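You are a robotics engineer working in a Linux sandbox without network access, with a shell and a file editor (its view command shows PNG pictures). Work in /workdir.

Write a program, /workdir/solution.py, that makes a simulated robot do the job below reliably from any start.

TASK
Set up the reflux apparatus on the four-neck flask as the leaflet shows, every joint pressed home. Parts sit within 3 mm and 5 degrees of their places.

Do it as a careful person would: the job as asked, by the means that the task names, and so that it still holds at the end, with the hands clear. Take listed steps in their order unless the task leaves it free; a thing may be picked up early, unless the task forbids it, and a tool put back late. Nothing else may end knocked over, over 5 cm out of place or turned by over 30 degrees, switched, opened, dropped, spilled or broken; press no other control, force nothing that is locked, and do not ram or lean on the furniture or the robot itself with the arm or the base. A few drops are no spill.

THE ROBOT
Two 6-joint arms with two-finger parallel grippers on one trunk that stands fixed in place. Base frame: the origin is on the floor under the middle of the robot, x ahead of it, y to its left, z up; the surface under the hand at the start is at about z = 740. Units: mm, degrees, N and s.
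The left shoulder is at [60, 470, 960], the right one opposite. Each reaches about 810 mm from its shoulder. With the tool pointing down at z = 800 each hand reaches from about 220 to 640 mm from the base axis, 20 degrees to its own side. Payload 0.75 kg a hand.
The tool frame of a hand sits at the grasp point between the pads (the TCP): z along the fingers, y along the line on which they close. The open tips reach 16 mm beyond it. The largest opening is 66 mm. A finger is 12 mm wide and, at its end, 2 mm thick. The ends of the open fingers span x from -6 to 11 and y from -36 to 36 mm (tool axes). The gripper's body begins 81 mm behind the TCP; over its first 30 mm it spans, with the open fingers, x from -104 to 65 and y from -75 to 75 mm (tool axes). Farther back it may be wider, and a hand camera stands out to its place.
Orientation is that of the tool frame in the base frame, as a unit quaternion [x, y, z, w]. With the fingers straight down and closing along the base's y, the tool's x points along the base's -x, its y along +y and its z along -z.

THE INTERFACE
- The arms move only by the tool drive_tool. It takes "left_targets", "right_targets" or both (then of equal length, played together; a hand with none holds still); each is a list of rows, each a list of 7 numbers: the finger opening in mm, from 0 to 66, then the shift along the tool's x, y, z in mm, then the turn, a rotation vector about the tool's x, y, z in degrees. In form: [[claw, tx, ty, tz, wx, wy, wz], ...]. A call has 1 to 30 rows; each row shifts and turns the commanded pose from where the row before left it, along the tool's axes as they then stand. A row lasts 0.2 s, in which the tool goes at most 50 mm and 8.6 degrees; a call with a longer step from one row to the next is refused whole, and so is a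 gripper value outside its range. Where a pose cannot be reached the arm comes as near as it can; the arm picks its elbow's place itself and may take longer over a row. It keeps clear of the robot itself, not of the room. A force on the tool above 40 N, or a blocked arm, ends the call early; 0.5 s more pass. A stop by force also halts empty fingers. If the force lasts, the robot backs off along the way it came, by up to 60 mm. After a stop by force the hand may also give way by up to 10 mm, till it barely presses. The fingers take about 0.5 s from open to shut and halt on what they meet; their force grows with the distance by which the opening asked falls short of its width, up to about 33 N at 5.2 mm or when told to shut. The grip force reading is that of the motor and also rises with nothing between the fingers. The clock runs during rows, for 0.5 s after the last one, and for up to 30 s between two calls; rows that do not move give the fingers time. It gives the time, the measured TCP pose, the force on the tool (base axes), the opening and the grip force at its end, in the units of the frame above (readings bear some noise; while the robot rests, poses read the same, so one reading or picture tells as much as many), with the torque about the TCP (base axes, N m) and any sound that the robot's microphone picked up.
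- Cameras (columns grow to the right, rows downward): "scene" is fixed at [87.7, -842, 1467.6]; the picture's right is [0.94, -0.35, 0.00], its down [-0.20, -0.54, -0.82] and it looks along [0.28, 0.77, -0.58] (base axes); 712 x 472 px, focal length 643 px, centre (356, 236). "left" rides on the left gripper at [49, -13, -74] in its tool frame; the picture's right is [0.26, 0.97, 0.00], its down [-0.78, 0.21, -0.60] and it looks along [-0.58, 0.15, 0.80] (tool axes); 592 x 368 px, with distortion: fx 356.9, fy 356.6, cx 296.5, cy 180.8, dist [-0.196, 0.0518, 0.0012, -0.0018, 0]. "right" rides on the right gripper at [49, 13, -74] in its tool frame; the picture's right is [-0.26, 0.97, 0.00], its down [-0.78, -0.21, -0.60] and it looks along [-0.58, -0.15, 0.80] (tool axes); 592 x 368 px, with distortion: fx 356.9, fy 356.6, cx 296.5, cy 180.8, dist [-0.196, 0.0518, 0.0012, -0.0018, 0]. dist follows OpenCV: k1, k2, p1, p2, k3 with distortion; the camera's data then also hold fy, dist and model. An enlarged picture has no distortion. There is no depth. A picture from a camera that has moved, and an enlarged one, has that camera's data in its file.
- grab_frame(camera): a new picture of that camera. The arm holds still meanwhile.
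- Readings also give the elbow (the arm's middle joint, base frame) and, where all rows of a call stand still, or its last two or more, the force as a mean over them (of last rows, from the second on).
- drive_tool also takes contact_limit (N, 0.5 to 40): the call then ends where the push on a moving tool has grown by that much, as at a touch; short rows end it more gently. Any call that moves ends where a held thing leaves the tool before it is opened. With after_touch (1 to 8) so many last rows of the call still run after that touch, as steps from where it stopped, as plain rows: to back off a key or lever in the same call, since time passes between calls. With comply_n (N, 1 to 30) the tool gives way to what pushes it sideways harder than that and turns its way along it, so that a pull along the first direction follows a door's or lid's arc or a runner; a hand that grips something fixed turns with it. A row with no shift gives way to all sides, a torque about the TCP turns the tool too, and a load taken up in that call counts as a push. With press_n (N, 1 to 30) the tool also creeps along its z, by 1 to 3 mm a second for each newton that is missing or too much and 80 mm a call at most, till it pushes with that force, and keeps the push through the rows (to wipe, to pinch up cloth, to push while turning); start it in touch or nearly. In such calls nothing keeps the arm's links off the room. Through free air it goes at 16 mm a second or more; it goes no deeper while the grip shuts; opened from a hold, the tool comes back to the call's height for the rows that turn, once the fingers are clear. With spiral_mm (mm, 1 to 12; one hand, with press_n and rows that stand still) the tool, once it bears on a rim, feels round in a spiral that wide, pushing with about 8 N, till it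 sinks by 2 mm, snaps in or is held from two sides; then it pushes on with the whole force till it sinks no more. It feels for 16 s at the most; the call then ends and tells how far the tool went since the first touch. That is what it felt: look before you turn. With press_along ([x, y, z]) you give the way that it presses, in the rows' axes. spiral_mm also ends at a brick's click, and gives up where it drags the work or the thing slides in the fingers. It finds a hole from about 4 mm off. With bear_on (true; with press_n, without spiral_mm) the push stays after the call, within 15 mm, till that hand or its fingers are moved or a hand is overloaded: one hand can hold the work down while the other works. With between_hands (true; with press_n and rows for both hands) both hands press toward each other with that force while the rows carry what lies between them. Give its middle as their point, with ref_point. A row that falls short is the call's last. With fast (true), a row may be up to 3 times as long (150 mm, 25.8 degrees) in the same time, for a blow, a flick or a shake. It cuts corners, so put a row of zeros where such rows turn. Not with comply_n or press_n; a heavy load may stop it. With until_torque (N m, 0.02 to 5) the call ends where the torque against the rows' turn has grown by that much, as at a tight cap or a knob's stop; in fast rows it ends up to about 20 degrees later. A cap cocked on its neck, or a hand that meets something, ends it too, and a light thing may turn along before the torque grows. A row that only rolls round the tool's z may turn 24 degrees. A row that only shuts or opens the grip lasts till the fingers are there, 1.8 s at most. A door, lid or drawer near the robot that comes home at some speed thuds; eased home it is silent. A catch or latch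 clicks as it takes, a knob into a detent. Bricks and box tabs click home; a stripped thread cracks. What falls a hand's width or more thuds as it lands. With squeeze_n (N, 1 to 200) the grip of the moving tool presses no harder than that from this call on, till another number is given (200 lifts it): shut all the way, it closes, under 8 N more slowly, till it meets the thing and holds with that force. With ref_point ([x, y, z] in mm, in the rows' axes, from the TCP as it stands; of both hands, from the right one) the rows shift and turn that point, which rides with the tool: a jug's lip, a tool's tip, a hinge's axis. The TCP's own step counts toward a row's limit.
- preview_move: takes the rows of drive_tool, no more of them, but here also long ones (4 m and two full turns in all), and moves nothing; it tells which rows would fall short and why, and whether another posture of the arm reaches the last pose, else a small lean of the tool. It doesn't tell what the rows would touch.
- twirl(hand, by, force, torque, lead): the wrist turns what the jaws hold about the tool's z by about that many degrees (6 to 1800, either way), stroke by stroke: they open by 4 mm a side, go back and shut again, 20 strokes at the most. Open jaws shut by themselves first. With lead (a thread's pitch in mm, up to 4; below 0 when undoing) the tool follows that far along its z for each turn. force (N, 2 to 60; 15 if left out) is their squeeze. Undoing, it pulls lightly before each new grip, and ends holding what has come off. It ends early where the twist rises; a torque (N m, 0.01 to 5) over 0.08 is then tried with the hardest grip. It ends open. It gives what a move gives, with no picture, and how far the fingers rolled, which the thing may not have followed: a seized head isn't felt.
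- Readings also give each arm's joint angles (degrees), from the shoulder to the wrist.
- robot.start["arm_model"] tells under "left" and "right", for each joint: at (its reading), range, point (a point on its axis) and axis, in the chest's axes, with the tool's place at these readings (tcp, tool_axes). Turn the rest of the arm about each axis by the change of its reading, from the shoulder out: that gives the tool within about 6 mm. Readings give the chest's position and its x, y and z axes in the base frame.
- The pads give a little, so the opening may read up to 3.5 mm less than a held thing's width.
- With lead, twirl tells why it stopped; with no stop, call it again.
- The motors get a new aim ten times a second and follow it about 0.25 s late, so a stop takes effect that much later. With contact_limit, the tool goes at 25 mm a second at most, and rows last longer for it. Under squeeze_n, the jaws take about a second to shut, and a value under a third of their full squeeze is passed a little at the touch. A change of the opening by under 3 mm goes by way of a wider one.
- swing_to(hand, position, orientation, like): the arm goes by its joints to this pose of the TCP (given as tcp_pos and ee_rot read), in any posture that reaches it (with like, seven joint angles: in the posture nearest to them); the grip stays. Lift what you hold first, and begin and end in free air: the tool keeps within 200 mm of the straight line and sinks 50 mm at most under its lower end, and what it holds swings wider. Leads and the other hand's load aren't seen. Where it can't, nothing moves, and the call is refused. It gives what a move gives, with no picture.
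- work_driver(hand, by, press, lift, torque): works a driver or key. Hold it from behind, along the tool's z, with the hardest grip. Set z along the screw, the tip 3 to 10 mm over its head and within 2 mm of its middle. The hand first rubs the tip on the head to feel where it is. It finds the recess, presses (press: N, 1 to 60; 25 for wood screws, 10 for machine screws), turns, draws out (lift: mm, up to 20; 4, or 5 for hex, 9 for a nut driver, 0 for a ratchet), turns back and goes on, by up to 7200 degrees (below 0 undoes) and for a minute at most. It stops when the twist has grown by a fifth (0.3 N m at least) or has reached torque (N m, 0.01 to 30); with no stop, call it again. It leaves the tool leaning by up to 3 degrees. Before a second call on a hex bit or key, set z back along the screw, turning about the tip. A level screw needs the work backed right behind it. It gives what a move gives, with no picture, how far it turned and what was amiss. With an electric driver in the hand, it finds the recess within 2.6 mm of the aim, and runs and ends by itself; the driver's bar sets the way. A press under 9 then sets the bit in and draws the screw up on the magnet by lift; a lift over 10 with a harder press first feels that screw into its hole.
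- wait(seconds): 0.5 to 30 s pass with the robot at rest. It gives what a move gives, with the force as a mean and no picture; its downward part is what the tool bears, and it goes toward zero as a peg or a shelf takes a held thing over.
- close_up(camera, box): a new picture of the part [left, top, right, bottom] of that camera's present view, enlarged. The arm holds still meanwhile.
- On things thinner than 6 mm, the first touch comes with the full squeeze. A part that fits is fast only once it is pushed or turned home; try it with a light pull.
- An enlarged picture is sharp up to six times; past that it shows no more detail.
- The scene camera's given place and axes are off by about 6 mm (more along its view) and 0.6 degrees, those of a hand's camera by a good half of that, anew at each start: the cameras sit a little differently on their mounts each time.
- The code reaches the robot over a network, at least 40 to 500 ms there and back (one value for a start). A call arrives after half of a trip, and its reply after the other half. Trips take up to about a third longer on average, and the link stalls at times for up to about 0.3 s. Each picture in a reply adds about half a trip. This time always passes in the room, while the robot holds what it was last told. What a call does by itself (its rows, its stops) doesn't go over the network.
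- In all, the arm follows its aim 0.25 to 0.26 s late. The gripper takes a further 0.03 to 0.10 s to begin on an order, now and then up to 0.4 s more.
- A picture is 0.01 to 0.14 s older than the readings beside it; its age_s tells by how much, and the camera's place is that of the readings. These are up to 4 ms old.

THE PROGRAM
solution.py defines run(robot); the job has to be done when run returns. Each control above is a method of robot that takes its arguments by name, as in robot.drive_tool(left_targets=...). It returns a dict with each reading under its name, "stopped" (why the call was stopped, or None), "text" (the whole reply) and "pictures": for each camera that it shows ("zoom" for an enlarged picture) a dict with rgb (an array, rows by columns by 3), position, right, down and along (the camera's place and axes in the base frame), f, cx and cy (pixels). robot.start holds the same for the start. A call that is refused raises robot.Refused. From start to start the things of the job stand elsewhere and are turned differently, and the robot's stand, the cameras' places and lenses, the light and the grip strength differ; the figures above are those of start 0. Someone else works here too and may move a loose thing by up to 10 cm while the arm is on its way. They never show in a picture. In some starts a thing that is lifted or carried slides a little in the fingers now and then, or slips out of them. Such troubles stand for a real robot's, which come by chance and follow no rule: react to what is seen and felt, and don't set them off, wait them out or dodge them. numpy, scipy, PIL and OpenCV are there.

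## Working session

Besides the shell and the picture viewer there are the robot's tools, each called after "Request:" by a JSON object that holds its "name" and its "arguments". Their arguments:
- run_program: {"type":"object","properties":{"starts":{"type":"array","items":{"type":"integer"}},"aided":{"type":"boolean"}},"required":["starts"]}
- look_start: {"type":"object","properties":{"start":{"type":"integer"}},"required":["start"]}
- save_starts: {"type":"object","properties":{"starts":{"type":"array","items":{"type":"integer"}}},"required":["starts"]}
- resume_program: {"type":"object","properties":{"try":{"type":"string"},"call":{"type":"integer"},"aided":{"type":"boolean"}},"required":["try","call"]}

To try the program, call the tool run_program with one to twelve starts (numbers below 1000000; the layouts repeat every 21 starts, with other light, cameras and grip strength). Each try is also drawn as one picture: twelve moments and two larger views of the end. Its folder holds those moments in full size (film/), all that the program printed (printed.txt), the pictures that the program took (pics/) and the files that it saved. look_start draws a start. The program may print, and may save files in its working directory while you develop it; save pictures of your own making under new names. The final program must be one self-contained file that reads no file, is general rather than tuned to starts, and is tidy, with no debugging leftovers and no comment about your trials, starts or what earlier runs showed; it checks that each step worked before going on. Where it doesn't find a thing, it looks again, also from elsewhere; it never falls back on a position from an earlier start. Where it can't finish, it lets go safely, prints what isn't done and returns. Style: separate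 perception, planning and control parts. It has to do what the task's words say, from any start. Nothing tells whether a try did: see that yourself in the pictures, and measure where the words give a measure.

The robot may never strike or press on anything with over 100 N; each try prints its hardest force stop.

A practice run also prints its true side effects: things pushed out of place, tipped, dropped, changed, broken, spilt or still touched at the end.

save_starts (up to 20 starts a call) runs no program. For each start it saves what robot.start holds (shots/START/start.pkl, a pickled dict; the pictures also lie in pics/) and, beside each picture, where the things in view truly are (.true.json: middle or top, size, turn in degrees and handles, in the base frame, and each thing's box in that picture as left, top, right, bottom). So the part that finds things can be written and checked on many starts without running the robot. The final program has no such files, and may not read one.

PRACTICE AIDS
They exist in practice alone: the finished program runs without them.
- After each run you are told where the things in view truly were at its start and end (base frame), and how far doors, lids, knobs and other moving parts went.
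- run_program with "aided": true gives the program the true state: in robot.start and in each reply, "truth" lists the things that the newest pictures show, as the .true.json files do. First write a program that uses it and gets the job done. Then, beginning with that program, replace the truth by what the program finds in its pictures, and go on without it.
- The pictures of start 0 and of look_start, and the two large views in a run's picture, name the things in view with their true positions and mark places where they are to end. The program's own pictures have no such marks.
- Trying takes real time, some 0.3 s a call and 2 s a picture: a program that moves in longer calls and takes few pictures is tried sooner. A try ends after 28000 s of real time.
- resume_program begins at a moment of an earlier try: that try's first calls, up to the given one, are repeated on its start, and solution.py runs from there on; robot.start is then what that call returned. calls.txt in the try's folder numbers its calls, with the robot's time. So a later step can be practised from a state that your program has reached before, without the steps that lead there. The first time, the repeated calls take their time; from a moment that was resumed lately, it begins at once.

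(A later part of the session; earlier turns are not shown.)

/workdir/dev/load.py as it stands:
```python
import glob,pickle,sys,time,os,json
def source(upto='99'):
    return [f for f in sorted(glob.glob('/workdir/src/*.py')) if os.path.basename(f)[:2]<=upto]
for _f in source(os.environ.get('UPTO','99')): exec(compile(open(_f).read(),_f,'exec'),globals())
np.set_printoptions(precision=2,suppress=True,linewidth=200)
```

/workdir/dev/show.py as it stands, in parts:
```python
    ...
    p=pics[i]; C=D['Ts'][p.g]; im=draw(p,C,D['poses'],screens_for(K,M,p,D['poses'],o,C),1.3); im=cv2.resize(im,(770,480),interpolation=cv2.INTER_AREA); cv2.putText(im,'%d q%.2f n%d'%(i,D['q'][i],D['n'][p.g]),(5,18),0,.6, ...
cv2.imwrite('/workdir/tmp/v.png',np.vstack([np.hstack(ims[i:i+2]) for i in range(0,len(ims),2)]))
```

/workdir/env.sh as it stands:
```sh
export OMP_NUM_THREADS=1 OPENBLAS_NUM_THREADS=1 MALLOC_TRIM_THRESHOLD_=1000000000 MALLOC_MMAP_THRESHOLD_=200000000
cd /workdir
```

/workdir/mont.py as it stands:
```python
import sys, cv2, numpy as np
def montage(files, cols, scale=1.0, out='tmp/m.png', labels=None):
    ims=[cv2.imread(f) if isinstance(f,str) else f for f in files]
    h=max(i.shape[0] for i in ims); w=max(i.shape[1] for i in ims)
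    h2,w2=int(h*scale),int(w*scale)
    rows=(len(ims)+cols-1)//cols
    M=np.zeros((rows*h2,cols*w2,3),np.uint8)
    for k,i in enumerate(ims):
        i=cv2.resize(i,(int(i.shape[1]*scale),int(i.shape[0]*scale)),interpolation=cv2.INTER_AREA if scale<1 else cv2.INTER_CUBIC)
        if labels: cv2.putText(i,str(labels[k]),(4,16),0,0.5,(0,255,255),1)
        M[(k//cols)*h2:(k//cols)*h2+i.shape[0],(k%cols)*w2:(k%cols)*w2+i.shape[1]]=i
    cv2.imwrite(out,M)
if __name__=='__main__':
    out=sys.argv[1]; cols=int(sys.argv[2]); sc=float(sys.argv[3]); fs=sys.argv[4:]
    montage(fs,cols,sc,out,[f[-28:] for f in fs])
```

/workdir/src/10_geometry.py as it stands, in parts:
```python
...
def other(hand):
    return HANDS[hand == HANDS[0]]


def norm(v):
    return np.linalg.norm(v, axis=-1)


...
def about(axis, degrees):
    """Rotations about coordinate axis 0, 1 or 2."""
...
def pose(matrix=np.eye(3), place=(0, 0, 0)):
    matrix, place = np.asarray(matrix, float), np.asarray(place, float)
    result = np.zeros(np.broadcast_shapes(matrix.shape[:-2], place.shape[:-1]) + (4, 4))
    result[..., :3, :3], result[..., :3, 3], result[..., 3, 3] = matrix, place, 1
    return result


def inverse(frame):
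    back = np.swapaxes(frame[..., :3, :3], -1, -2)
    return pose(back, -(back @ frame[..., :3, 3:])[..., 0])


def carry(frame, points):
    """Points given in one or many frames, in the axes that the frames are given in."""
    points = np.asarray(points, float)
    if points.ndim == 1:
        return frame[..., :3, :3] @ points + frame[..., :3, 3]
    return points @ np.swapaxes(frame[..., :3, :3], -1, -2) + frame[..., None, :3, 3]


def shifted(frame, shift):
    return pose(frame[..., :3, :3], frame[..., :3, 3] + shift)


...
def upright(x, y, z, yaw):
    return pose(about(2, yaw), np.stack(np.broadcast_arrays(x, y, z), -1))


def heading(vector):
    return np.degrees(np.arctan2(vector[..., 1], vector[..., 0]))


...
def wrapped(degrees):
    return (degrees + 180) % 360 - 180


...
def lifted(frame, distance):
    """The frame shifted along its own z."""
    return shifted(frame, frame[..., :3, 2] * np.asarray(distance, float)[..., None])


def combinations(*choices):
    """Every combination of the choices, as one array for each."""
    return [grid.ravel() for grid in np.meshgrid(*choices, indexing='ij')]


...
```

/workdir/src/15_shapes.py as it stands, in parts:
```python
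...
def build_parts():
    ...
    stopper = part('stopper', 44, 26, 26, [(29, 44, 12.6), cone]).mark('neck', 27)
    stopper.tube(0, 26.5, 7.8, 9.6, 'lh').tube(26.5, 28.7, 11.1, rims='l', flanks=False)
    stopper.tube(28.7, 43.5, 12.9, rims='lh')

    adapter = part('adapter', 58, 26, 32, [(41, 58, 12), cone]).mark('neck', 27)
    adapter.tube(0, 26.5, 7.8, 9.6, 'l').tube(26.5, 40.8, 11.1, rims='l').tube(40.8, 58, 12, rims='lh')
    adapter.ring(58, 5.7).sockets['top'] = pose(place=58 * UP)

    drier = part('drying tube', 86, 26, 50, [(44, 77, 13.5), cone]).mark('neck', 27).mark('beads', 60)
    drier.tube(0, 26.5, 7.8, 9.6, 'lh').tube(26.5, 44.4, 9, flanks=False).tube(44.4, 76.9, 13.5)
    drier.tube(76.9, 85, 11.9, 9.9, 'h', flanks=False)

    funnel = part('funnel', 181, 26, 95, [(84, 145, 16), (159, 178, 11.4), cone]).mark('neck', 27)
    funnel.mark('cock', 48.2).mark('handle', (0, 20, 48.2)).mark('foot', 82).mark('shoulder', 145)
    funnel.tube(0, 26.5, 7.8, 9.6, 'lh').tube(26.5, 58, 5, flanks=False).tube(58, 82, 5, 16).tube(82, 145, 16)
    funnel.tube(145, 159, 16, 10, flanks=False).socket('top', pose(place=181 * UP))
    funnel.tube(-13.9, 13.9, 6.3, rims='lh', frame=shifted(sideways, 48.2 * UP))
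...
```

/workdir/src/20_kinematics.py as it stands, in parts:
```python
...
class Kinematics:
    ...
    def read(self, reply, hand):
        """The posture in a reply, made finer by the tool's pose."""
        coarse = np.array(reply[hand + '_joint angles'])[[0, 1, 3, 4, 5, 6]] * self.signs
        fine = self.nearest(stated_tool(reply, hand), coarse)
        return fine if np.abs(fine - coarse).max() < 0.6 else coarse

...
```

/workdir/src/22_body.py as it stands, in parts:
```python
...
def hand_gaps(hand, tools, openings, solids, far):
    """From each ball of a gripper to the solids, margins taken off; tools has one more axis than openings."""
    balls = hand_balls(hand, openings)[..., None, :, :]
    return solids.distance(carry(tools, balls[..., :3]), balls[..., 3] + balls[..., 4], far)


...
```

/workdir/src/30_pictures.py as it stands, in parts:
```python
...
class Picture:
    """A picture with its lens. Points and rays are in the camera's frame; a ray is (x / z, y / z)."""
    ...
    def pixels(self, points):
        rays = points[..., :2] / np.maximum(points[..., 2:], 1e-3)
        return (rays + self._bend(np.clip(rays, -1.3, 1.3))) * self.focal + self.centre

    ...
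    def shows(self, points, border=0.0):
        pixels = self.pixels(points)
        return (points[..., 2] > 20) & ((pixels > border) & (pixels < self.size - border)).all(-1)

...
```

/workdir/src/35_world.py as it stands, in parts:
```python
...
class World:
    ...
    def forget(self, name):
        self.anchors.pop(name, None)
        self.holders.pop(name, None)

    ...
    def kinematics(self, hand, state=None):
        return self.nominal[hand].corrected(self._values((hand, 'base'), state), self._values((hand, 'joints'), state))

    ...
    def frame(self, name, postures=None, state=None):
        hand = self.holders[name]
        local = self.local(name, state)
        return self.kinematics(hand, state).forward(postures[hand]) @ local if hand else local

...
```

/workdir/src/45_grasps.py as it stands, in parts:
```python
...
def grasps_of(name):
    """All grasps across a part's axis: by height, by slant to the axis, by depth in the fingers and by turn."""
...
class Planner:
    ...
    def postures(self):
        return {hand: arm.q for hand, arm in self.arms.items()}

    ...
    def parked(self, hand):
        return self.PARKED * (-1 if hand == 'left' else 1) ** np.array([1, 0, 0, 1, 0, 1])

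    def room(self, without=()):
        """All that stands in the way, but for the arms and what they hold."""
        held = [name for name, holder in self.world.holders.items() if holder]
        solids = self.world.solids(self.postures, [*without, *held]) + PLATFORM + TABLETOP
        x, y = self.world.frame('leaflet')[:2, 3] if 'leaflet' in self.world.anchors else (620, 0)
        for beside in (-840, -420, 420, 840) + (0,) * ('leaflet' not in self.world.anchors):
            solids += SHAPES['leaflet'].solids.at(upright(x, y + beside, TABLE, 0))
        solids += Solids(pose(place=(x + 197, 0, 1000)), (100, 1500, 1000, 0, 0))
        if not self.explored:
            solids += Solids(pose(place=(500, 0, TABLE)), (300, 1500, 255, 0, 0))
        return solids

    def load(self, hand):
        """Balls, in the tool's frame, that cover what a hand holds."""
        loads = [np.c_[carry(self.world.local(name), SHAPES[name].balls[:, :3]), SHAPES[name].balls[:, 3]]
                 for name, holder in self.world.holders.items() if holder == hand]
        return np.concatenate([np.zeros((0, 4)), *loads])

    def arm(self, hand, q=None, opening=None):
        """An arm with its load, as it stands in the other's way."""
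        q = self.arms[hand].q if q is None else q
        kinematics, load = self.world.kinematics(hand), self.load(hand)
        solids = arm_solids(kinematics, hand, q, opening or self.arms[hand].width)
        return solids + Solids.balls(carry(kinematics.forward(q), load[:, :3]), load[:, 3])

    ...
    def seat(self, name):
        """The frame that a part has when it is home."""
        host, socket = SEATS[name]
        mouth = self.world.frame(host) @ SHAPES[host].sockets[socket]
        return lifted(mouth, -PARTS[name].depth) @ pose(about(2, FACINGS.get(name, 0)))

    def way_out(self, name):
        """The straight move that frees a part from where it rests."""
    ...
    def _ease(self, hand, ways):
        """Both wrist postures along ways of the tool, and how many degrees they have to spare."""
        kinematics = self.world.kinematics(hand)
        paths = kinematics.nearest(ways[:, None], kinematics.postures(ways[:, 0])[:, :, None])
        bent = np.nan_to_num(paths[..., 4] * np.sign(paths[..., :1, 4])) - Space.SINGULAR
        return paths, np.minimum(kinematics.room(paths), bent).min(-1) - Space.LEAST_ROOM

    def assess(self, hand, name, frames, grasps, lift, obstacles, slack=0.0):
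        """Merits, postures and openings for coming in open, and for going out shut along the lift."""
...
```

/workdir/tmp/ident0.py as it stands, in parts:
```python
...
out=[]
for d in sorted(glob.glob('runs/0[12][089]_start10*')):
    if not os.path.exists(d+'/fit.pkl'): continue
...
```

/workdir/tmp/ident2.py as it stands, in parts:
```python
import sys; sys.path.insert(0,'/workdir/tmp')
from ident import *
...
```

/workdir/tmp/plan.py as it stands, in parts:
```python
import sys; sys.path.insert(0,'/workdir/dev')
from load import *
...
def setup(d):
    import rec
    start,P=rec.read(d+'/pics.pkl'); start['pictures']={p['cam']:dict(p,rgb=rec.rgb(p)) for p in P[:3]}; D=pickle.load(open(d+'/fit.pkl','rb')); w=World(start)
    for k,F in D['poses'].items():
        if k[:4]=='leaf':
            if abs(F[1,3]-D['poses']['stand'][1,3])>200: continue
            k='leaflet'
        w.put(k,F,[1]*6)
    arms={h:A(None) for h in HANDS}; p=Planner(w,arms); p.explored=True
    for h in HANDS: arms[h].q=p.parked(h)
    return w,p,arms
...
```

```bash
. /workdir/env.sh; python3 - <<'E'
import re
s=open('src/10_geometry.py').read()
s=s.replace("""    return np.linalg.norm(v, axis=-1)
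""","""    return np.sqrt(np.einsum('...i,...i', v, v))
""").replace("""    return (degrees + 180) % 360 - 180
""","""    return degrees - 360 * np.round(degrees / 360)
""")
open('src/10_geometry.py','w').write(s)
E
(UPTO=60 timeout 560 python3 tmp/plan.py runs/018_start1009 runs/019_start101[0-8] > tmp/p1.txt 2>&1 &) ; UPTO=60 timeout 560 python3 tmp/plan.py runs/020_start10*; sleep 10; cat tmp/p1.txt
```

```text
1019 30 adap r h48 a-40 o26 m14.1/6.3 | sept r h37 a0 o26 m14.6/6.6 | cond l h98 a70 o26 m13.8/6.3 | funn l h127 a20 o26 m14.2/6.2 | dryi r h59 a-40 o26 m14.4/6.5 | stop l h39 a-40 o26 m12.5/6.5 | ther r h164 a-55 o26 m14.0/6.4
1020 30 adap r h53 a20 o26 m13.4/6.4 | sept r h37 a20 o26 m13.7/6.2 | cond r h98 a40 o26 m14.2/6.3 | funn l h127 a20 o26 m14.3/6.5 | dryi r h59 a20 o26 m14.5/6.4 | stop l h39 a-40 o26 m14.2/6.6 | ther r h164 a-55 o26 m14.1/6.4
1021 26 adap r h56 a55 o26 m12.4/6.5 | sept r h37 a0 o26 m14.4/6.5 | cond l h98 a-55 o26 m14.4/6.3 | funn l h127 a0 o26 m14.2/6.4 | dryi r h71 a-90 o13 m13.4/6.4 | stop r h36 a55 o26 m13.8/6.0 | ther r h164 a-55 o26 m14.0/6.4
1022 29 adap r h46 a-20 o26 m14.4/6.5 | sept r h37 a-40 o26 m14.5/6.5 | cond r h171 a20 o26 m19.0 >>l h98 a-70 o13 m6.2/6.4 | funn l h103 a-40 o26 m14.5/6.3 | dryi r h59 a-115 o26 m13.6/6.2 | stop r h39 a70 o26 m13.0/6.3 | ther r h176 a-90 o26 m12.5/6.4
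1023 33 adap r h46 a20 o26 m14.4/6.6 | sept r h8 a-180 o26 m19.3 >>l h37 a20 o13 m6.3/6.4 | cond l h98 a-55 o26 m14.5/6.5 | funn l h91 a-55 o26 m14.5/6.3 | dryi l h59 a70 o26 m12.9/6.4 | stop l h36 a55 o26 m12.8/6.5 | ther l h164 a-90 o26 m13.8/6.2
1024 26 adap r h46 a0 o26 m14.7/6.5 | sept r h37 a0 o26 m14.5/6.6 | cond l h98 a-55 o26 m14.3/6.3 | funn l h139 a-40 o26 m19.0 >>r h91 a-70 o13 m6.4/6.3 | dryi r h59 a-40 o26 m14.4/6.4 | stop r h39 a70 o13 m12.2/6.4 | ther r h164 a-70 o26 m13.4/6.4
1025 28 adap r h46 a0 o26 m14.6/6.5 | sept r h37 a0 o26 m14.6/6.5 | cond l h184 a-55 o26 m12.6/6.2 | funn l h103 a-40 o26 m14.4/6.5 | dryi r h59 a-40 o26 m14.3/6.5 | stop r h42 a70 o26 m11.8/5.5 | ther r h164 a-55 o26 m13.9/6.4
1026 25 adap r h46 a0 o26 m14.5/6.6 | sept NOPICK | cond r h176 a-70 o26 m12.7/5.4 | funn l h127 a20 o26 m14.5/6.5 | dryi l h59 a55 o26 m14.1/6.4 | stop l h36 a55 o26 m13.7/6.5 | ther l h164 a-90 o26 m12.0/5.4
1027 28 adap r h48 a0 o26 m14.5/6.4 | sept l h37 a55 o26 m13.5/6.5 | cond l h146 a20 o26 m14.2/6.6 | funn l h168 a20 o26 m14.0/6.2 | dryi r h59 a-90 o26 m13.5/6.4 | stop r h34 a0 o26 m8.2 >>l h36 a-115 o13 m6.1/5.9 | ther l h164 a-90 o26 m13.8/6.2
1009 41 adap r h48 a0 o26 m14.5/6.5 | sept r h37 a20 o26 m14.4/6.6 | cond l h98 a-55 o26 m14.4/6.3 | funn l h127 a20 o26 m14.3/6.5 | dryi r h59 a-40 o26 m14.4/6.4 | stop NOPICK | ther l h107 a-55 o26 m19.4 >>r h164 a-55 o13 m6.2/6.5
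1010 44 adap r h48 a-90 o13 m6.4 >>l h8 a-55 o13 m6.3 >>r h56 a-20 o13 m6.1/6.1 | sept r h37 a-20 o26 m14.3/6.5 | cond l h176 a-55 o26 m18.9 >>r h86 a-70 o13 m6.2/6.2 | funn r h103 a-70 o26 m14.1/6.4 | dryi r h59 a-40 o26 m14.5/6.4 | stop r h42 a70 o26 m12.6/6.4 | ther l h107 a-55 o26 m19.4 >>r h176 a20 o13 m6.4/6.5
1011 20 adap r h48 a20 o26 m14.4/6.5 | sept r h37 a20 o26 m14.4/6.4 | cond l h134 a20 o26 m14.2/6.5 | funn l h127 a0 o26 m14.5/6.5 | dryi l h59 a-40 o26 m14.2/6.5 | stop l h36 a0 o26 m14.6/6.5 | ther l h164 a-90 o26 m13.8/6.2
1012 29 adap r h46 a0 o26 m14.6/6.5 | sept r h37 a20 o26 m14.4/6.4 | cond l h134 a20 o26 m14.1/6.3 | funn l h166 a-40 o13 m13.0/6.2 | dryi l h59 a40 o26 m14.1/6.5 | stop r h34 a20 o26 m8.2 >>l h8 a140 o13 m6.2 >>r h42 a115 o13 m6.3/5.4 | ther l h164 a-90 o26 m13.8/6.2
1013 28 adap r h48 a20 o26 m14.4/6.6 | sept r h37 a20 o26 m14.4/6.6 | cond l h98 a-55 o26 m14.4/6.5 | funn l h127 a20 o26 m14.3/6.3 | dryi r h59 a-55 o26 m14.3/6.4 | stop r h36 a-90 o26 m13.6/6.1 | ther l h188 a115 o26 m12.0/5.5
1014 18 adap r h53 a0 o26 m14.3/6.5 | sept r h37 a-40 o26 m13.6/6.4 | cond l h110 a-40 o26 m14.3/6.3 | funn l h127 a0 o26 m14.3/6.2 | dryi r h59 a70 o26 m13.9/6.3 | stop l h36 a-20 o26 m14.3/6.5 | ther l h164 a-70 o26 m13.8/6.3
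1015 19 adap r h53 a20 o26 m14.5/6.6 | sept r h37 a0 o26 m14.6/6.5 | cond r h86 a-70 o26 m13.4/6.2 | funn NOPICK | dryi NOPICK | stop r h36 a55 o26 m14.2/6.3 | ther r h164 a-40 o26 m14.1/6.3
1016 26 adap r h50 a0 o26 m14.5/6.5 | sept r h37 a40 o26 m13.9/6.5 | cond r h134 a20 o26 m13.3/6.1 | funn l h127 a20 o26 m14.4/6.4 | dryi NOPICK | stop r h36 a55 o26 m14.1/6.3 | ther r h164 a-70 o26 m13.4/6.4
1017 19 adap r h46 a0 o26 m14.5/6.6 | sept l h37 a40 o26 m14.0/6.5 | cond r h110 a-40 o26 m14.3/6.2 | funn l h103 a-40 o26 m14.4/6.5 | dryi r h59 a-55 o26 m14.3/6.4 | stop l h36 a-40 o26 m12.8/6.5 | ther l h188 a115 o26 m12.3/5.5
```

```bash
. /workdir/env.sh; cat tmp/p1.txt | tail -1; cat > tmp/why.py <<'E'
import sys; sys.path.insert(0,'/workdir/tmp')
from plan import *
for d,name in (('020_start1026','septum'),('018_start1009','stopper'),('019_start1015','funnel'),('019_start1015','drying tube'),('019_start1016','drying tube'),('019_start1010','adapter'),('019_start1012','stopper'),('020_start1027','stopper')):
    w,p,arms=setup('runs/'+d)
    F=w.frame(name); print(d,name,F[:3,3],F[:3,2],'leaf',w.frame('leaflet')[:2,3],'stand',w.frame('stand')[:2,3])
    for k in SEATS:
        if k==name: break
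        w.put(k,p.seat(k),[1]*6)
    g=grasps_of(name); tools=F@g.holds
    for h in HANDS:
        lift=p.way_out(name); ob=p.room([name])+p.arm(other(h),p.parked(other(h)))
        ways = np.stack([tools, *(lifted(tools, -share * BACK) for share in (0.3, 0.65, 1)),*(shifted(tools, share * lift) for share in (0.3, 0.65, 1))], 1)
        paths,ease=p._ease(h,ways); ok=ease.max(1)>0
        gp=hand_gaps(h,tools[:,None],g.widths+13,ob,20).min((1,2))
        m=p.assess(h,name,F,g,lift,ob)[0]
        k=w.kinematics(h); r0=(k.room(k.postures(tools)).max(1)>0)
        print('  ',h,len(g.holds),'reach at grasp',r0.sum(),'ease',ok.sum(),'free',(gp>.3).sum(),'both',((gp>.3)&ok).sum(),'r0&free',((gp>.3)&r0).sum(),'merit',(m>0).sum(),lift)
E
UPTO=60 python3 tmp/why.py; cat tmp/mont.py | head -20; ls start0 shots 2>/dev/null | head -40
```

```text
1018 23 adap r h46 a20 o26 m14.5/6.5 | sept r h37 a-40 o26 m14.6/6.4 | cond r h134 a20 o26 m14.4/6.4 | funn r h91 a-70 o26 m19.0 >>l h168 a20 o13 m6.3/6.3 | dryi NOPICK | stop r h36 a55 o26 m14.2/6.4 | ther r h164 a-55 o26 m14.1/6.3
020_start1026 septum [ 516.44 -248.38  741.41] [0.19 0.01 0.98] leaf [ 683. -107.] stand [450.14   0.34]
   left 4224 reach at grasp 0 ease 0 free 0 both 0 r0&free 0 merit 0 [ 0.  0. 35.]
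   right 4224 reach at grasp 1672 ease 1260 free 0 both 0 r0&free 0 merit 0 [ 0.  0. 35.]
018_start1009 stopper [489.06 -14.61 752.63] [-0.  0.  1.] leaf [ 626. -170.] stand [400.14 -50.11]
   left 4176 reach at grasp 714 ease 493 free 0 both 0 r0&free 0 merit 0 [ 0.  0. 35.]
   right 4176 reach at grasp 832 ease 605 free 1 both 0 r0&free 0 merit 0 [ 0.  0. 35.]
019_start1015 funnel [ 560.79 -169.24  744.84] [0.58 0.04 0.81] leaf [ 691. -315.] stand [ 450.33 -199.82]
   left 7230 reach at grasp 0 ease 0 free 61 both 0 r0&free 0 merit 0 [ 0.  0. 35.]
   right 7230 reach at grasp 1195 ease 936 free 72 both 21 r0&free 29 merit 0 [ 0.  0. 35.]
019_start1015 drying tube [613.22 -68.57 740.25] [-0.  0.  1.] leaf [ 691. -315.] stand [ 450.33 -199.82]
   left 2664 reach at grasp 2 ease 0 free 40 both 0 r0&free 0 merit 0 [ 0.  0. 35.]
   right 2664 reach at grasp 287 ease 144 free 41 both 8 r0&free 21 merit 0 [ 0.  0. 35.]
019_start1016 drying tube [458.92 -68.13 741.12] [ 0.   -0.01  1.  ] leaf [ 642. -245.] stand [ 399.93 -149.85]
   left 2664 reach at grasp 326 ease 206 free 70 both 6 r0&free 6 merit 0 [ 0.  0. 35.]
   right 2664 reach at grasp 880 ease 706 free 67 both 4 r0&free 4 merit 0 [ 0.  0. 35.]
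019_start1010 adapter [ 555.92 -342.58  748.66] [ 0.23 -0.97  0.07] leaf [ 685. -189.] stand [450.06 -99.89]
   left 5088 reach at grasp 0 ease 0 free 32 both 0 r0&free 0 merit 0 [ 0.  0. 35.]
   right 5088 reach at grasp 1402 ease 1118 free 32 both 32 r0&free 32 merit 32 [ 0.  0. 35.]
019_start1012 stopper [ 548.72 -227.26  740.26] [-0. -0.  1.] leaf [686. -51.] stand [450.    50.01]
   left 4176 reach at grasp 0 ease 0 free 838 both 0 r0&free 0 merit 0 [ 0.  0. 35.]
   right 4176 reach at grasp 1466 ease 1236 free 840 both 668 r0&free 765 merit 666 [ 0.  0. 35.]
020_start1027 stopper [ 380.04 -238.71  756.33] [-0. -0.  1.] leaf [622. -57.] stand [400.27  50.15]
   left 4176 reach at grasp 0 ease 0 free 1613 both 0 r0&free 0 merit 0 [ 0.  0. 35.]
   right 4176 reach at grasp 2330 ease 1928 free 1608 both 1381 r0&free 1558 merit 1229 [ 0.  0. 35.]
shots:
0
1
10
11
12
13
14
15
16
17
18
19
2
3
4
5
6
7
8
9

start0:
picscat: tmp/mont.py: No such file or directory
```

```bash
. /workdir/env.sh; cat > tmp/see.py <<'E'
import sys; sys.path.insert(0,'/workdir/dev')
from load import *
import rec
ims=[]
for a in sys.argv[1:]:
    d,name=a.split(':'); d=glob.glob('runs/0[12][089]_start'+d)[0]
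    start,P=rec.read(d+'/pics.pkl'); D=pickle.load(open(d+'/fit.pkl','rb')); X=carry(D['poses'][name],(0,0,PARTS[name].middle)); c=[]
    for p in P:
        pic=Picture(p['cam'],dict(p,rgb=np.zeros((p['size'][1],p['size'][0],3)))); Y=carry(inverse(pic.stated),X)
        if pic.shows(Y,90): c.append((abs(np.log(pic.focal[0]/Y[2]/1.3)),len(c),p,pic.pixels(Y)))
    c.sort(key=lambda t:t[:2]); row=[]
    for _,_,p,u in (c*3)[:3]:
        im=cv2.imdecode(p['jpg'],1); cv2.circle(im,tuple(map(int,u)),40,(0,0,255),1); im=cv2.resize(im,(592,368),interpolation=cv2.INTER_AREA); cv2.putText(im,a,(5,18),0,.6,(0,0,255),2); row.append(im)
    ims.append(np.hstack(row))
cv2.imwrite('tmp/v.png',np.vstack(ims))
E
UPTO=60 python3 tmp/see.py 1026:septum 1009:stopper 1015:funnel "1016:drying tube"
```

```text
(no output)
```

View /workdir/tmp/v.png

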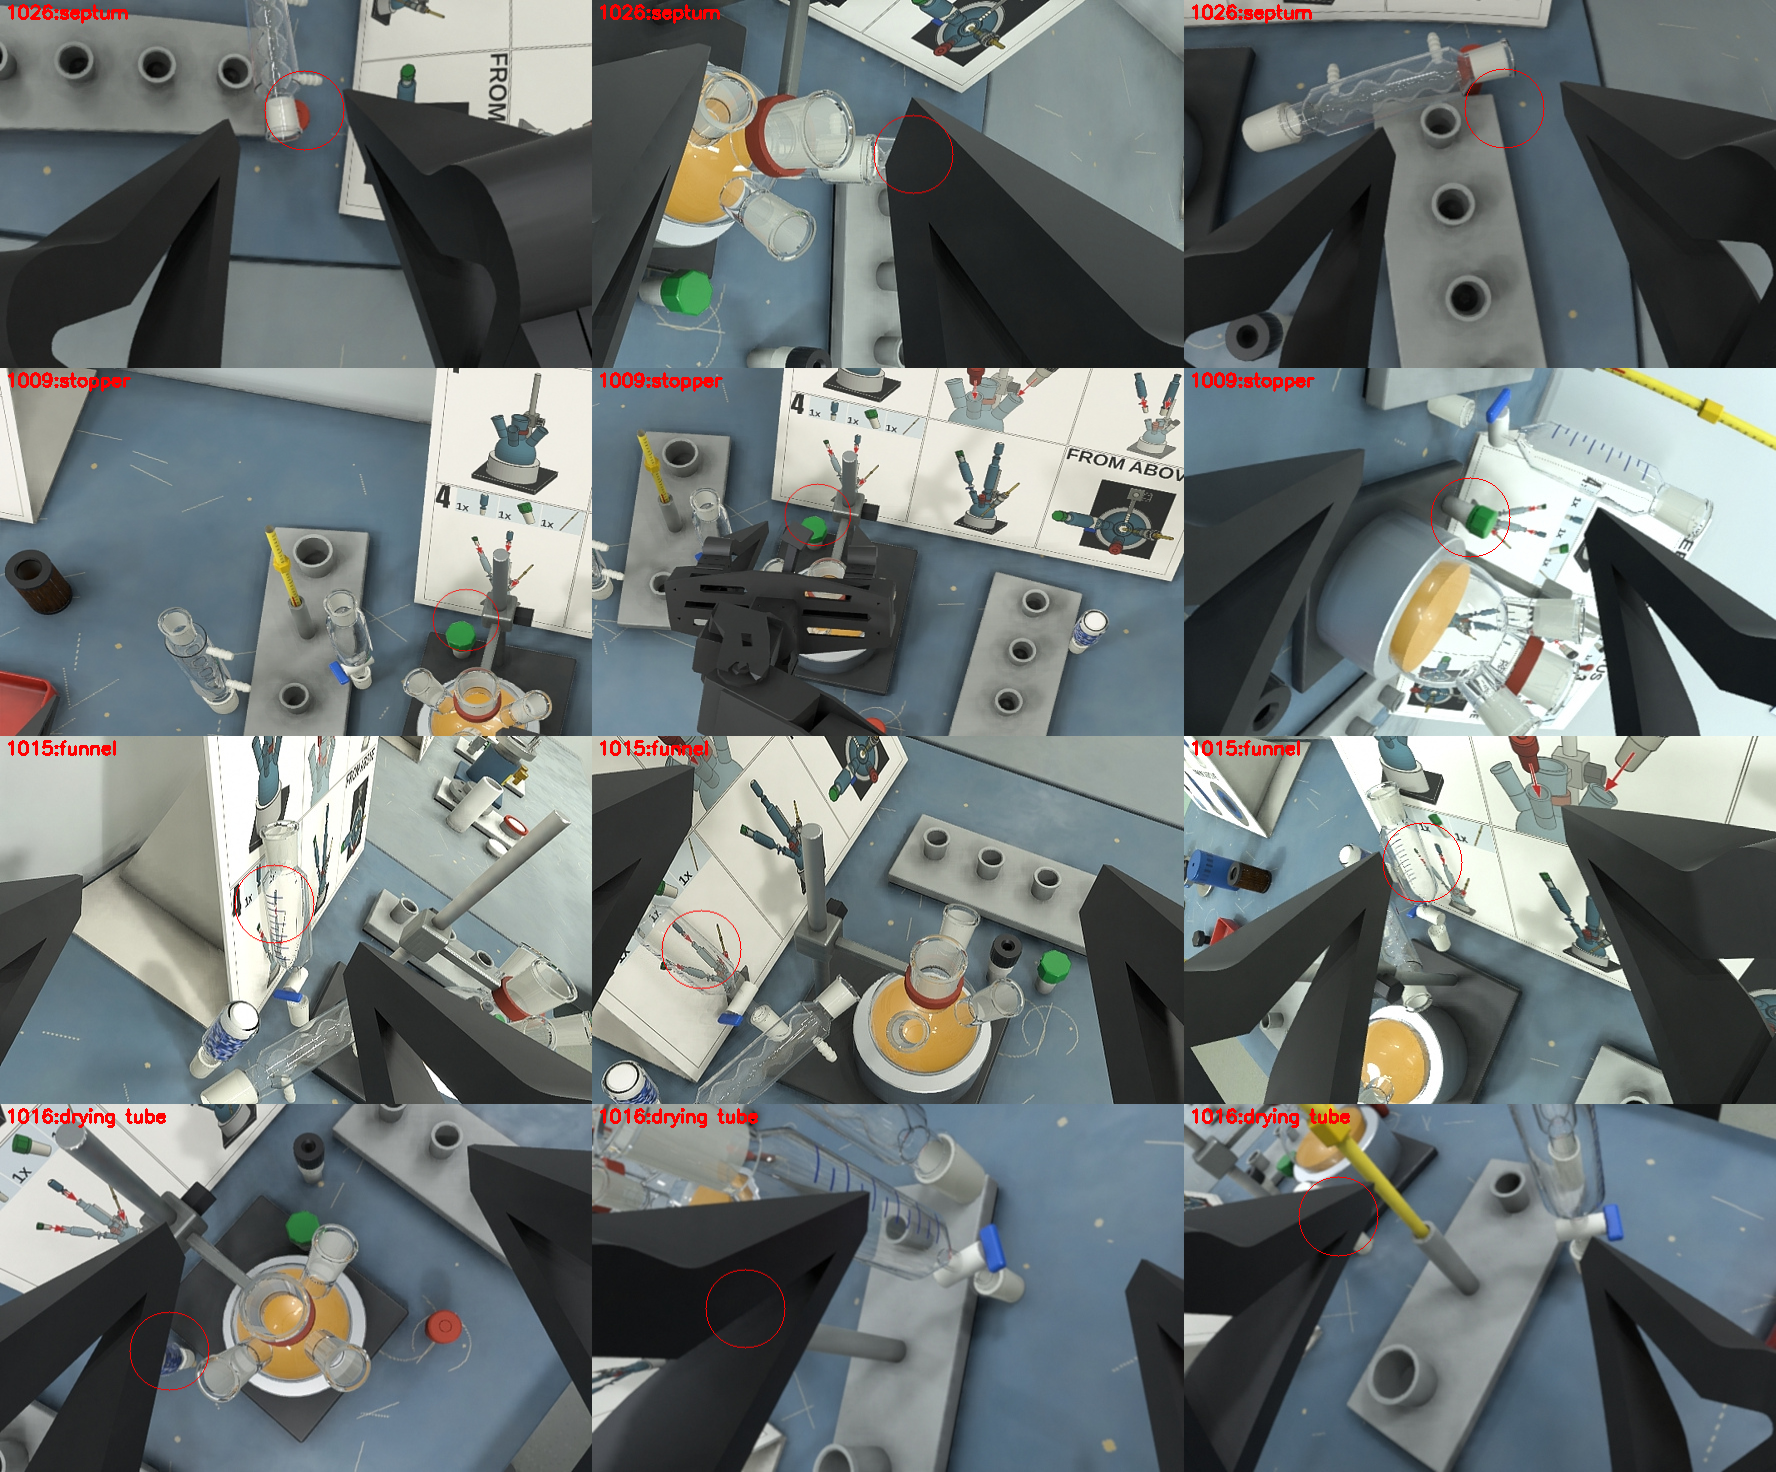

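```bash
. /workdir/env.sh; cat > tmp/leaf.py <<'E'
import sys; sys.path.insert(0,'/workdir/dev')
from load import *
for d in sorted(glob.glob('runs/0[12][089]_start10*')):
    D=pickle.load(open(d+'/fit.pkl','rb')); S=D['poses']['stand'][:2,3]
    print(d[-4:],S.round(),[(*(F[:2,3]-[0,S[1]]).round().astype(int).tolist(),round(float(heading(F[:3,0])))) for k,F in D['poses'].items() if k[:4]=='leaf'],[(t['name'][:10],*np.round(t['centre'][:2]).astype(int).tolist(),int(t['size'][2])) for t in D['other'] if abs(t['centre'][1])<620])
E
UPTO=60 python3 tmp/leaf.py
```

```text
1008 [ 400. -150.] [(637, -131, -1), (639, 680, 0)] [('scrap tray', 315, 295, 28), ('clogged ca', 470, 280, 60), ('filter hoo', 450, 390, 88), ('filter bas', 410, 530, 155), ('clamp knob', 300, 430, 28)]
1009 [400. -50.] [(626, -120, -1), (639, 680, 0)] [('clogged ca', 470, 380, 60), ('filter hoo', 450, 490, 88), ('scrap tray', 315, 395, 28), ('clamp knob', 300, 530, 28)]
1010 [ 450. -100.] [(689, 680, 0), (685, -89, -1)] [('filter bas', 460, 580, 155), ('clamp knob', 350, 480, 28), ('filter hoo', 500, 440, 88), ('scrap tray', 365, 345, 28), ('clogged ca', 520, 330, 60)]
1011 [450. 100.] [(688, 680, 0), (689, -115, 0)] [('scrap tray', 365, 545, 28), ('white line', 465, -540, 91), ('liner lid', 375, -540, 15), ('clogged ca', 520, 530, 60)]
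1012 [450.  50.] [(686, -101, 1), (688, 680, 0)] [('filter hoo', 500, 590, 88), ('scrap tray', 365, 495, 28), ('clogged ca', 520, 480, 60), ('white line', 465, -590, 91), ('liner lid', 375, -590, 15)]
1013 [450.   0.] [(690, -128, 2), (689, 680, 0)] [('scrap tray', 365, 445, 28), ('filter hoo', 500, 540, 88), ('clamp knob', 350, 580, 28), ('clogged ca', 520, 430, 60)]
1014 [450. 100.] [(684, -1040, 0), (693, -133, -1), (689, 680, 0)] [('scrap tray', 365, 545, 28), ('clogged ca', 520, 530, 60), ('white line', 465, -540, 91), ('liner lid', 375, -540, 15)]
1015 [ 450. -200.] [(689, 680, 0), (691, -115, -1)] [('scrap tray', 365, 245, 28), ('clogged ca', 520, 230, 60), ('clamp knob', 350, 380, 28), ('filter hoo', 500, 340, 88), ('filter bas', 460, 480, 155), ('pressure p', 350, 590, 22)]
1016 [ 400. -150.] [(639, 680, 0), (642, -95, 2)] [('scrap tray', 315, 295, 28), ('clogged ca', 470, 280, 60), ('filter hoo', 450, 390, 88), ('clamp knob', 300, 430, 28), ('filter bas', 410, 530, 155)]
1017 [450.   0.] [(688, 680, 0), (688, -83, 0)] [('clamp knob', 350, 580, 28), ('scrap tray', 365, 445, 28), ('filter hoo', 500, 540, 88), ('clogged ca', 520, 430, 60)]
1018 [ 451. -200.] [(689, 680, 0), (698, -94, 0)] [('filter bas', 460, 480, 155), ('clamp knob', 350, 380, 28), ('filter hoo', 500, 340, 88), ('pressure p', 350, 590, 22), ('scrap tray', 365, 245, 28), ('clogged ca', 520, 230, 60)]
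1019 [ 450. -100.] [(674, -58, -1), (689, 680, 0)] [('scrap tray', 365, 345, 28), ('clogged ca', 520, 330, 60), ('filter hoo', 500, 440, 88), ('clamp knob', 350, 480, 28), ('filter bas', 460, 580, 155)]
1020 [ 450. -150.] [(689, 680, 0), (679, -87, 0)] [('scrap tray', 365, 295, 28), ('filter hoo', 500, 390, 88), ('clamp knob', 350, 430, 28), ('filter bas', 460, 530, 155), ('clogged ca', 520, 280, 60)]
1021 [ 400. -100.] [(639, 680, 0), (639, -82, -1)] [('filter bas', 410, 580, 155), ('clamp knob', 300, 480, 28), ('filter hoo', 450, 440, 88), ('clogged ca', 470, 330, 60), ('scrap tray', 315, 345, 28)]
1022 [400. -50.] [(646, -124, -1), (639, 680, 0)] [('clogged ca', 470, 380, 60), ('filter hoo', 450, 490, 88), ('scrap tray', 315, 395, 28), ('clamp knob', 300, 530, 28)]
1023 [450. 100.] [(687, -98, -1), (688, 680, 0)] [('scrap tray', 365, 545, 28), ('clogged ca', 520, 530, 60), ('liner lid', 375, -540, 15), ('white line', 465, -540, 91)]
1024 [ 450. -100.] [(689, 680, 0), (688, -94, -3)] [('filter hoo', 500, 440, 88), ('clamp knob', 350, 480, 28), ('scrap tray', 365, 345, 28), ('clogged ca', 520, 330, 60), ('filter bas', 460, 580, 155)]
1025 [450. -50.] [(684, -114, 0), (689, 680, 0)] [('scrap tray', 365, 395, 28), ('clamp knob', 350, 530, 28), ('filter hoo', 500, 490, 88), ('clogged ca', 520, 380, 60)]
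1026 [450.   0.] [(688, 680, 0), (683, -107, 2)] [('scrap tray', 365, 445, 28), ('clogged ca', 520, 430, 60), ('filter hoo', 500, 540, 88), ('clamp knob', 350, 580, 28)]
1027 [400.  50.] [(622, -107, 0), (638, 680, 0)] [('filter hoo', 450, 590, 88), ('scrap tray', 315, 495, 28), ('clogged ca', 470, 480, 60), ('white line', 415, -590, 91), ('liner lid', 325, -590, 15)]
```

```bash
. /workdir/env.sh; python3 - <<'E'
s=open('src/45_grasps.py').read()
s=s.replace("""        for beside in (-840, -420, 420, 840) + (0,) * ('leaflet' not in self.world.anchors):
""","""        for beside in (-700, 700) + (-280, 0, 280) * ('leaflet' not in self.world.anchors):
""")
open('src/45_grasps.py','w').write(s)
E
cat > tmp/why.py <<'E'
import sys; sys.path.insert(0,'/workdir/tmp')
from plan import *
def test(w,p,name,tag):
    F=w.frame(name); g=grasps_of(name); o=[]
    for h in HANDS:
        ob=p.room([name])+p.arm(other(h),p.parked(other(h)))
        for lift in (p.way_out(name),0*UP):
            m=p.assess(h,name,F,g,lift,ob)[0]; o.append('%s %d %.1f'%(h[0],(m>0).sum(),max(m.max(),0)))
    print('   ',tag,o,flush=True)
for d,name in (('020_start1026','septum'),('018_start1009','stopper'),('019_start1015','funnel'),('019_start1015','drying tube'),('019_start1016','drying tube'),('019_start1018','drying tube'),('019_start1010','adapter')):
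    w,p,arms=setup('runs/'+d)
    F=w.frame(name); print(d,name,F[:3,3],F[:3,2],'stand',w.frame('stand')[:2,3])
    test(w,p,name,'now')
    near=sorted([k for k in PARTS if k!=name],key=lambda k:norm(w.frame(k)[:2,3]-F[:2,3]))
    for k in near[:2]:
        A=w.anchors[k]; w.forget(k); test(w,p,name,'without %s %s'%(k,A[:2,3])); w.put(k,A,[1]*6)
E
UPTO=60 python3 tmp/why.py
```

```text
020_start1026 septum [ 516.44 -248.38  741.41] [0.19 0.01 0.98] stand [450.14   0.34]
    now ['l 0 0.0', 'l 0 0.0', 'r 0 0.0', 'r 0 0.0']
    without condenser [473.6  -88.72] ['l 0 0.0', 'l 0 0.0', 'r 733 6.4', 'r 733 6.4']
    without adapter [ 342.93 -124.68] ['l 0 0.0', 'l 0 0.0', 'r 0 0.0', 'r 0 0.0']
018_start1009 stopper [489.06 -14.61 752.63] [-0.  0.  1.] stand [400.14 -50.11]
    now ['l 0 0.0', 'l 0 0.0', 'r 0 0.0', 'r 0 0.0']
    without funnel [442.52  68.96] ['l 0 0.0', 'l 0 0.0', 'r 0 0.0', 'r 0 0.0']
    without thermometer [476.47 128.55] ['l 0 0.0', 'l 0 0.0', 'r 0 0.0', 'r 0 0.0']
019_start1015 funnel [ 560.79 -169.24  744.84] [0.58 0.04 0.81] stand [ 450.33 -199.82]
    now ['l 0 0.0', 'l 0 0.0', 'r 10 5.9', 'r 14 6.0']
    without drying tube [613.22 -68.57] ['l 0 0.0', 'l 0 0.0', 'r 10 5.9', 'r 14 6.0']
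    without condenser [592.05 -40.03] ['l 0 0.0', 'l 0 0.0', 'r 10 5.9', 'r 14 6.0']
019_start1015 drying tube [613.22 -68.57 740.25] [-0.  0.  1.] stand [ 450.33 -199.82]
    now ['l 0 0.0', 'l 0 0.0', 'r 28 5.9', 'r 28 5.9']
    without condenser [592.05 -40.03] ['l 0 0.0', 'l 0 0.0', 'r 29 5.9', 'r 29 5.9']
    without funnel [ 560.79 -169.24] ['l 0 0.0', 'l 0 0.0', 'r 29 5.9', 'r 29 5.9']
019_start1016 drying tube [458.92 -68.13 741.12] [ 0.   -0.01  1.  ] stand [ 399.93 -149.85]
    now ['l 0 0.0', 'l 0 0.0', 'r 13 5.5', 'r 15 5.4']
    without thermometer [434.31  62.86] ['l 21 5.9', 'l 21 5.9', 'r 14 5.5', 'r 16 5.4']
    without stopper [ 443.73 -211.08] ['l 0 0.0', 'l 0 0.0', 'r 13 5.5', 'r 15 5.4']
019_start1018 drying tube [546.87 -96.69 740.54] [0.01 0.   1.  ] stand [ 450.64 -200.21]
    now ['l 0 0.0', 'l 0 0.0', 'r 24 6.0', 'r 24 6.0']
    without thermometer [476.38  15.27] ['l 0 0.0', 'l 0 0.0', 'r 24 6.0', 'r 25 6.0']
    without adapter [408.83 -83.22] ['l 0 0.0', 'l 0 0.0', 'r 24 6.0', 'r 24 6.0']
019_start1010 adapter [ 555.92 -342.58  748.66] [ 0.23 -0.97  0.07] stand [450.06 -99.89]
    now ['l 0 0.0', 'l 0 0.0', 'r 47 5.7', 'r 47 5.7']
    without stopper [ 504.05 -180.84] ['l 0 0.0', 'l 0 0.0', 'r 48 5.7', 'r 48 5.7']
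    without funnel [ 433.99 -187.99] ['l 0 0.0', 'l 0 0.0', 'r 47 5.7', 'r 47 5.7']
```

```bash
. /workdir/env.sh; cat > tmp/why2.py <<'E'
import sys; sys.path.insert(0,'/workdir/tmp')
from plan import *
d,name='018_start1009','stopper'
w,p,arms=setup('runs/'+d); F=w.frame(name)
print({k:w.frame(k)[:3,3].round() for k in w.anchors})
height,slant,depth,turns=combinations([36,39,41.5,44],np.arange(-120,121,5),(7,11.5),np.arange(0,360,5))
holds=lifted(upright(0,0,height,turns)@pose(about(1,180-slant)),-depth); tools=F@holds
for gone in ([],['funnel'],['thermometer'],['funnel','thermometer']):
    ob=p.room([name,*gone])
    for h in HANDS:
        k=w.kinematics(h); q=k.postures(tools); ok=k.room(q).max(1)>4
        T=tools[ok]; g=hand_gaps(h,T[:,None],np.full(len(T),25.2+10),ob,20).min((1,2))
        i=np.argsort(-g)[:3]; print(gone,h,ok.sum(),(g>0).sum(),[(float(g[j].round(1)),height[ok][j].item(),T[j,:3,2].round(2).tolist(),T[j,:3,0].round(2).tolist()) for j in i])
E
UPTO=60 python3 tmp/why2.py
```

```text
{'septum': array([ 292., -115.,  740.]), 'adapter': array([272., -14., 740.]), 'funnel': array([443.,  69., 740.]), 'condenser': array([395., 187., 740.]), 'thermometer': array([476., 129., 756.]), 'stopper': array([489., -15., 753.]), 'drying tube': array([ 433., -296.,  740.]), 'rack': array([ 378., -237.,  740.]), 'holder': array([476., 129., 740.]), 'leaflet': array([ 626., -170.,  740.]), 'stand': array([400., -50., 740.])}
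[] left 5020 0 [(-8.0, 36.0, [-0.06, -0.42, -0.9], [-0.13, -0.9, 0.43]), (-8.0, 39.0, [-0.06, -0.42, -0.9], [-0.13, -0.9, 0.43]), (-8.0, 41.5, [-0.06, -0.42, -0.9], [-0.13, -0.9, 0.43])]
[] right 6414 0 [(-5.900000095367432, 44.0, [-0.03, 0.94, -0.35], [0.02, -0.35, -0.94]), (-6.300000190734863, 44.0, [0.05, 0.94, -0.35], [-0.01, -0.35, -0.94]), (-6.5, 44.0, [-0.03, 0.94, -0.35], [0.02, -0.35, -0.94])]
['funnel'] left 5020 31 [(5.699999809265137, 39.0, [-0.11, -0.49, -0.86], [-0.2, -0.84, 0.5]), (5.699999809265137, 41.5, [-0.11, -0.49, -0.86], [-0.2, -0.84, 0.5]), (5.699999809265137, 44.0, [-0.11, -0.49, -0.86], [-0.2, -0.84, 0.5])]
['funnel'] right 6414 0 [(-5.900000095367432, 44.0, [-0.03, 0.94, -0.35], [0.02, -0.35, -0.94]), (-6.300000190734863, 44.0, [0.05, 0.94, -0.35], [-0.01, -0.35, -0.94]), (-6.5, 44.0, [-0.03, 0.94, -0.35], [0.02, -0.35, -0.94])]
['thermometer'] left 5020 0 [(-2.9000000953674316, 41.5, [-0.02, -0.43, -0.9], [-0.05, -0.9, 0.43]), (-3.200000047683716, 39.0, [-0.02, -0.43, -0.9], [-0.05, -0.9, 0.43]), (-3.5, 44.0, [-0.02, -0.43, -0.9], [-0.05, -0.9, 0.43])]
['thermometer'] right 6414 0 [(-5.900000095367432, 44.0, [-0.03, 0.94, -0.35], [0.02, -0.35, -0.94]), (-6.300000190734863, 44.0, [0.05, 0.94, -0.35], [-0.01, -0.35, -0.94]), (-6.5, 44.0, [-0.03, 0.94, -0.35], [0.02, -0.35, -0.94])]
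['funnel', 'thermometer'] left 5020 252 [(18.0, 44.0, [0.17, -0.8, -0.57], [-0.12, 0.56, -0.82]), (17.399999618530273, 41.5, [0.17, -0.8, -0.57], [-0.12, 0.56, -0.82]), (17.299999237060547, 41.5, [0.17, -0.8, -0.57], [-0.12, 0.56, -0.82])]
['funnel', 'thermometer'] right 6414 0 [(-5.900000095367432, 44.0, [-0.03, 0.94, -0.35], [0.02, -0.35, -0.94]), (-6.300000190734863, 44.0, [0.05, 0.94, -0.35], [-0.01, -0.35, -0.94]), (-6.5, 44.0, [-0.03, 0.94, -0.35], [0.02, -0.35, -0.94])]
```

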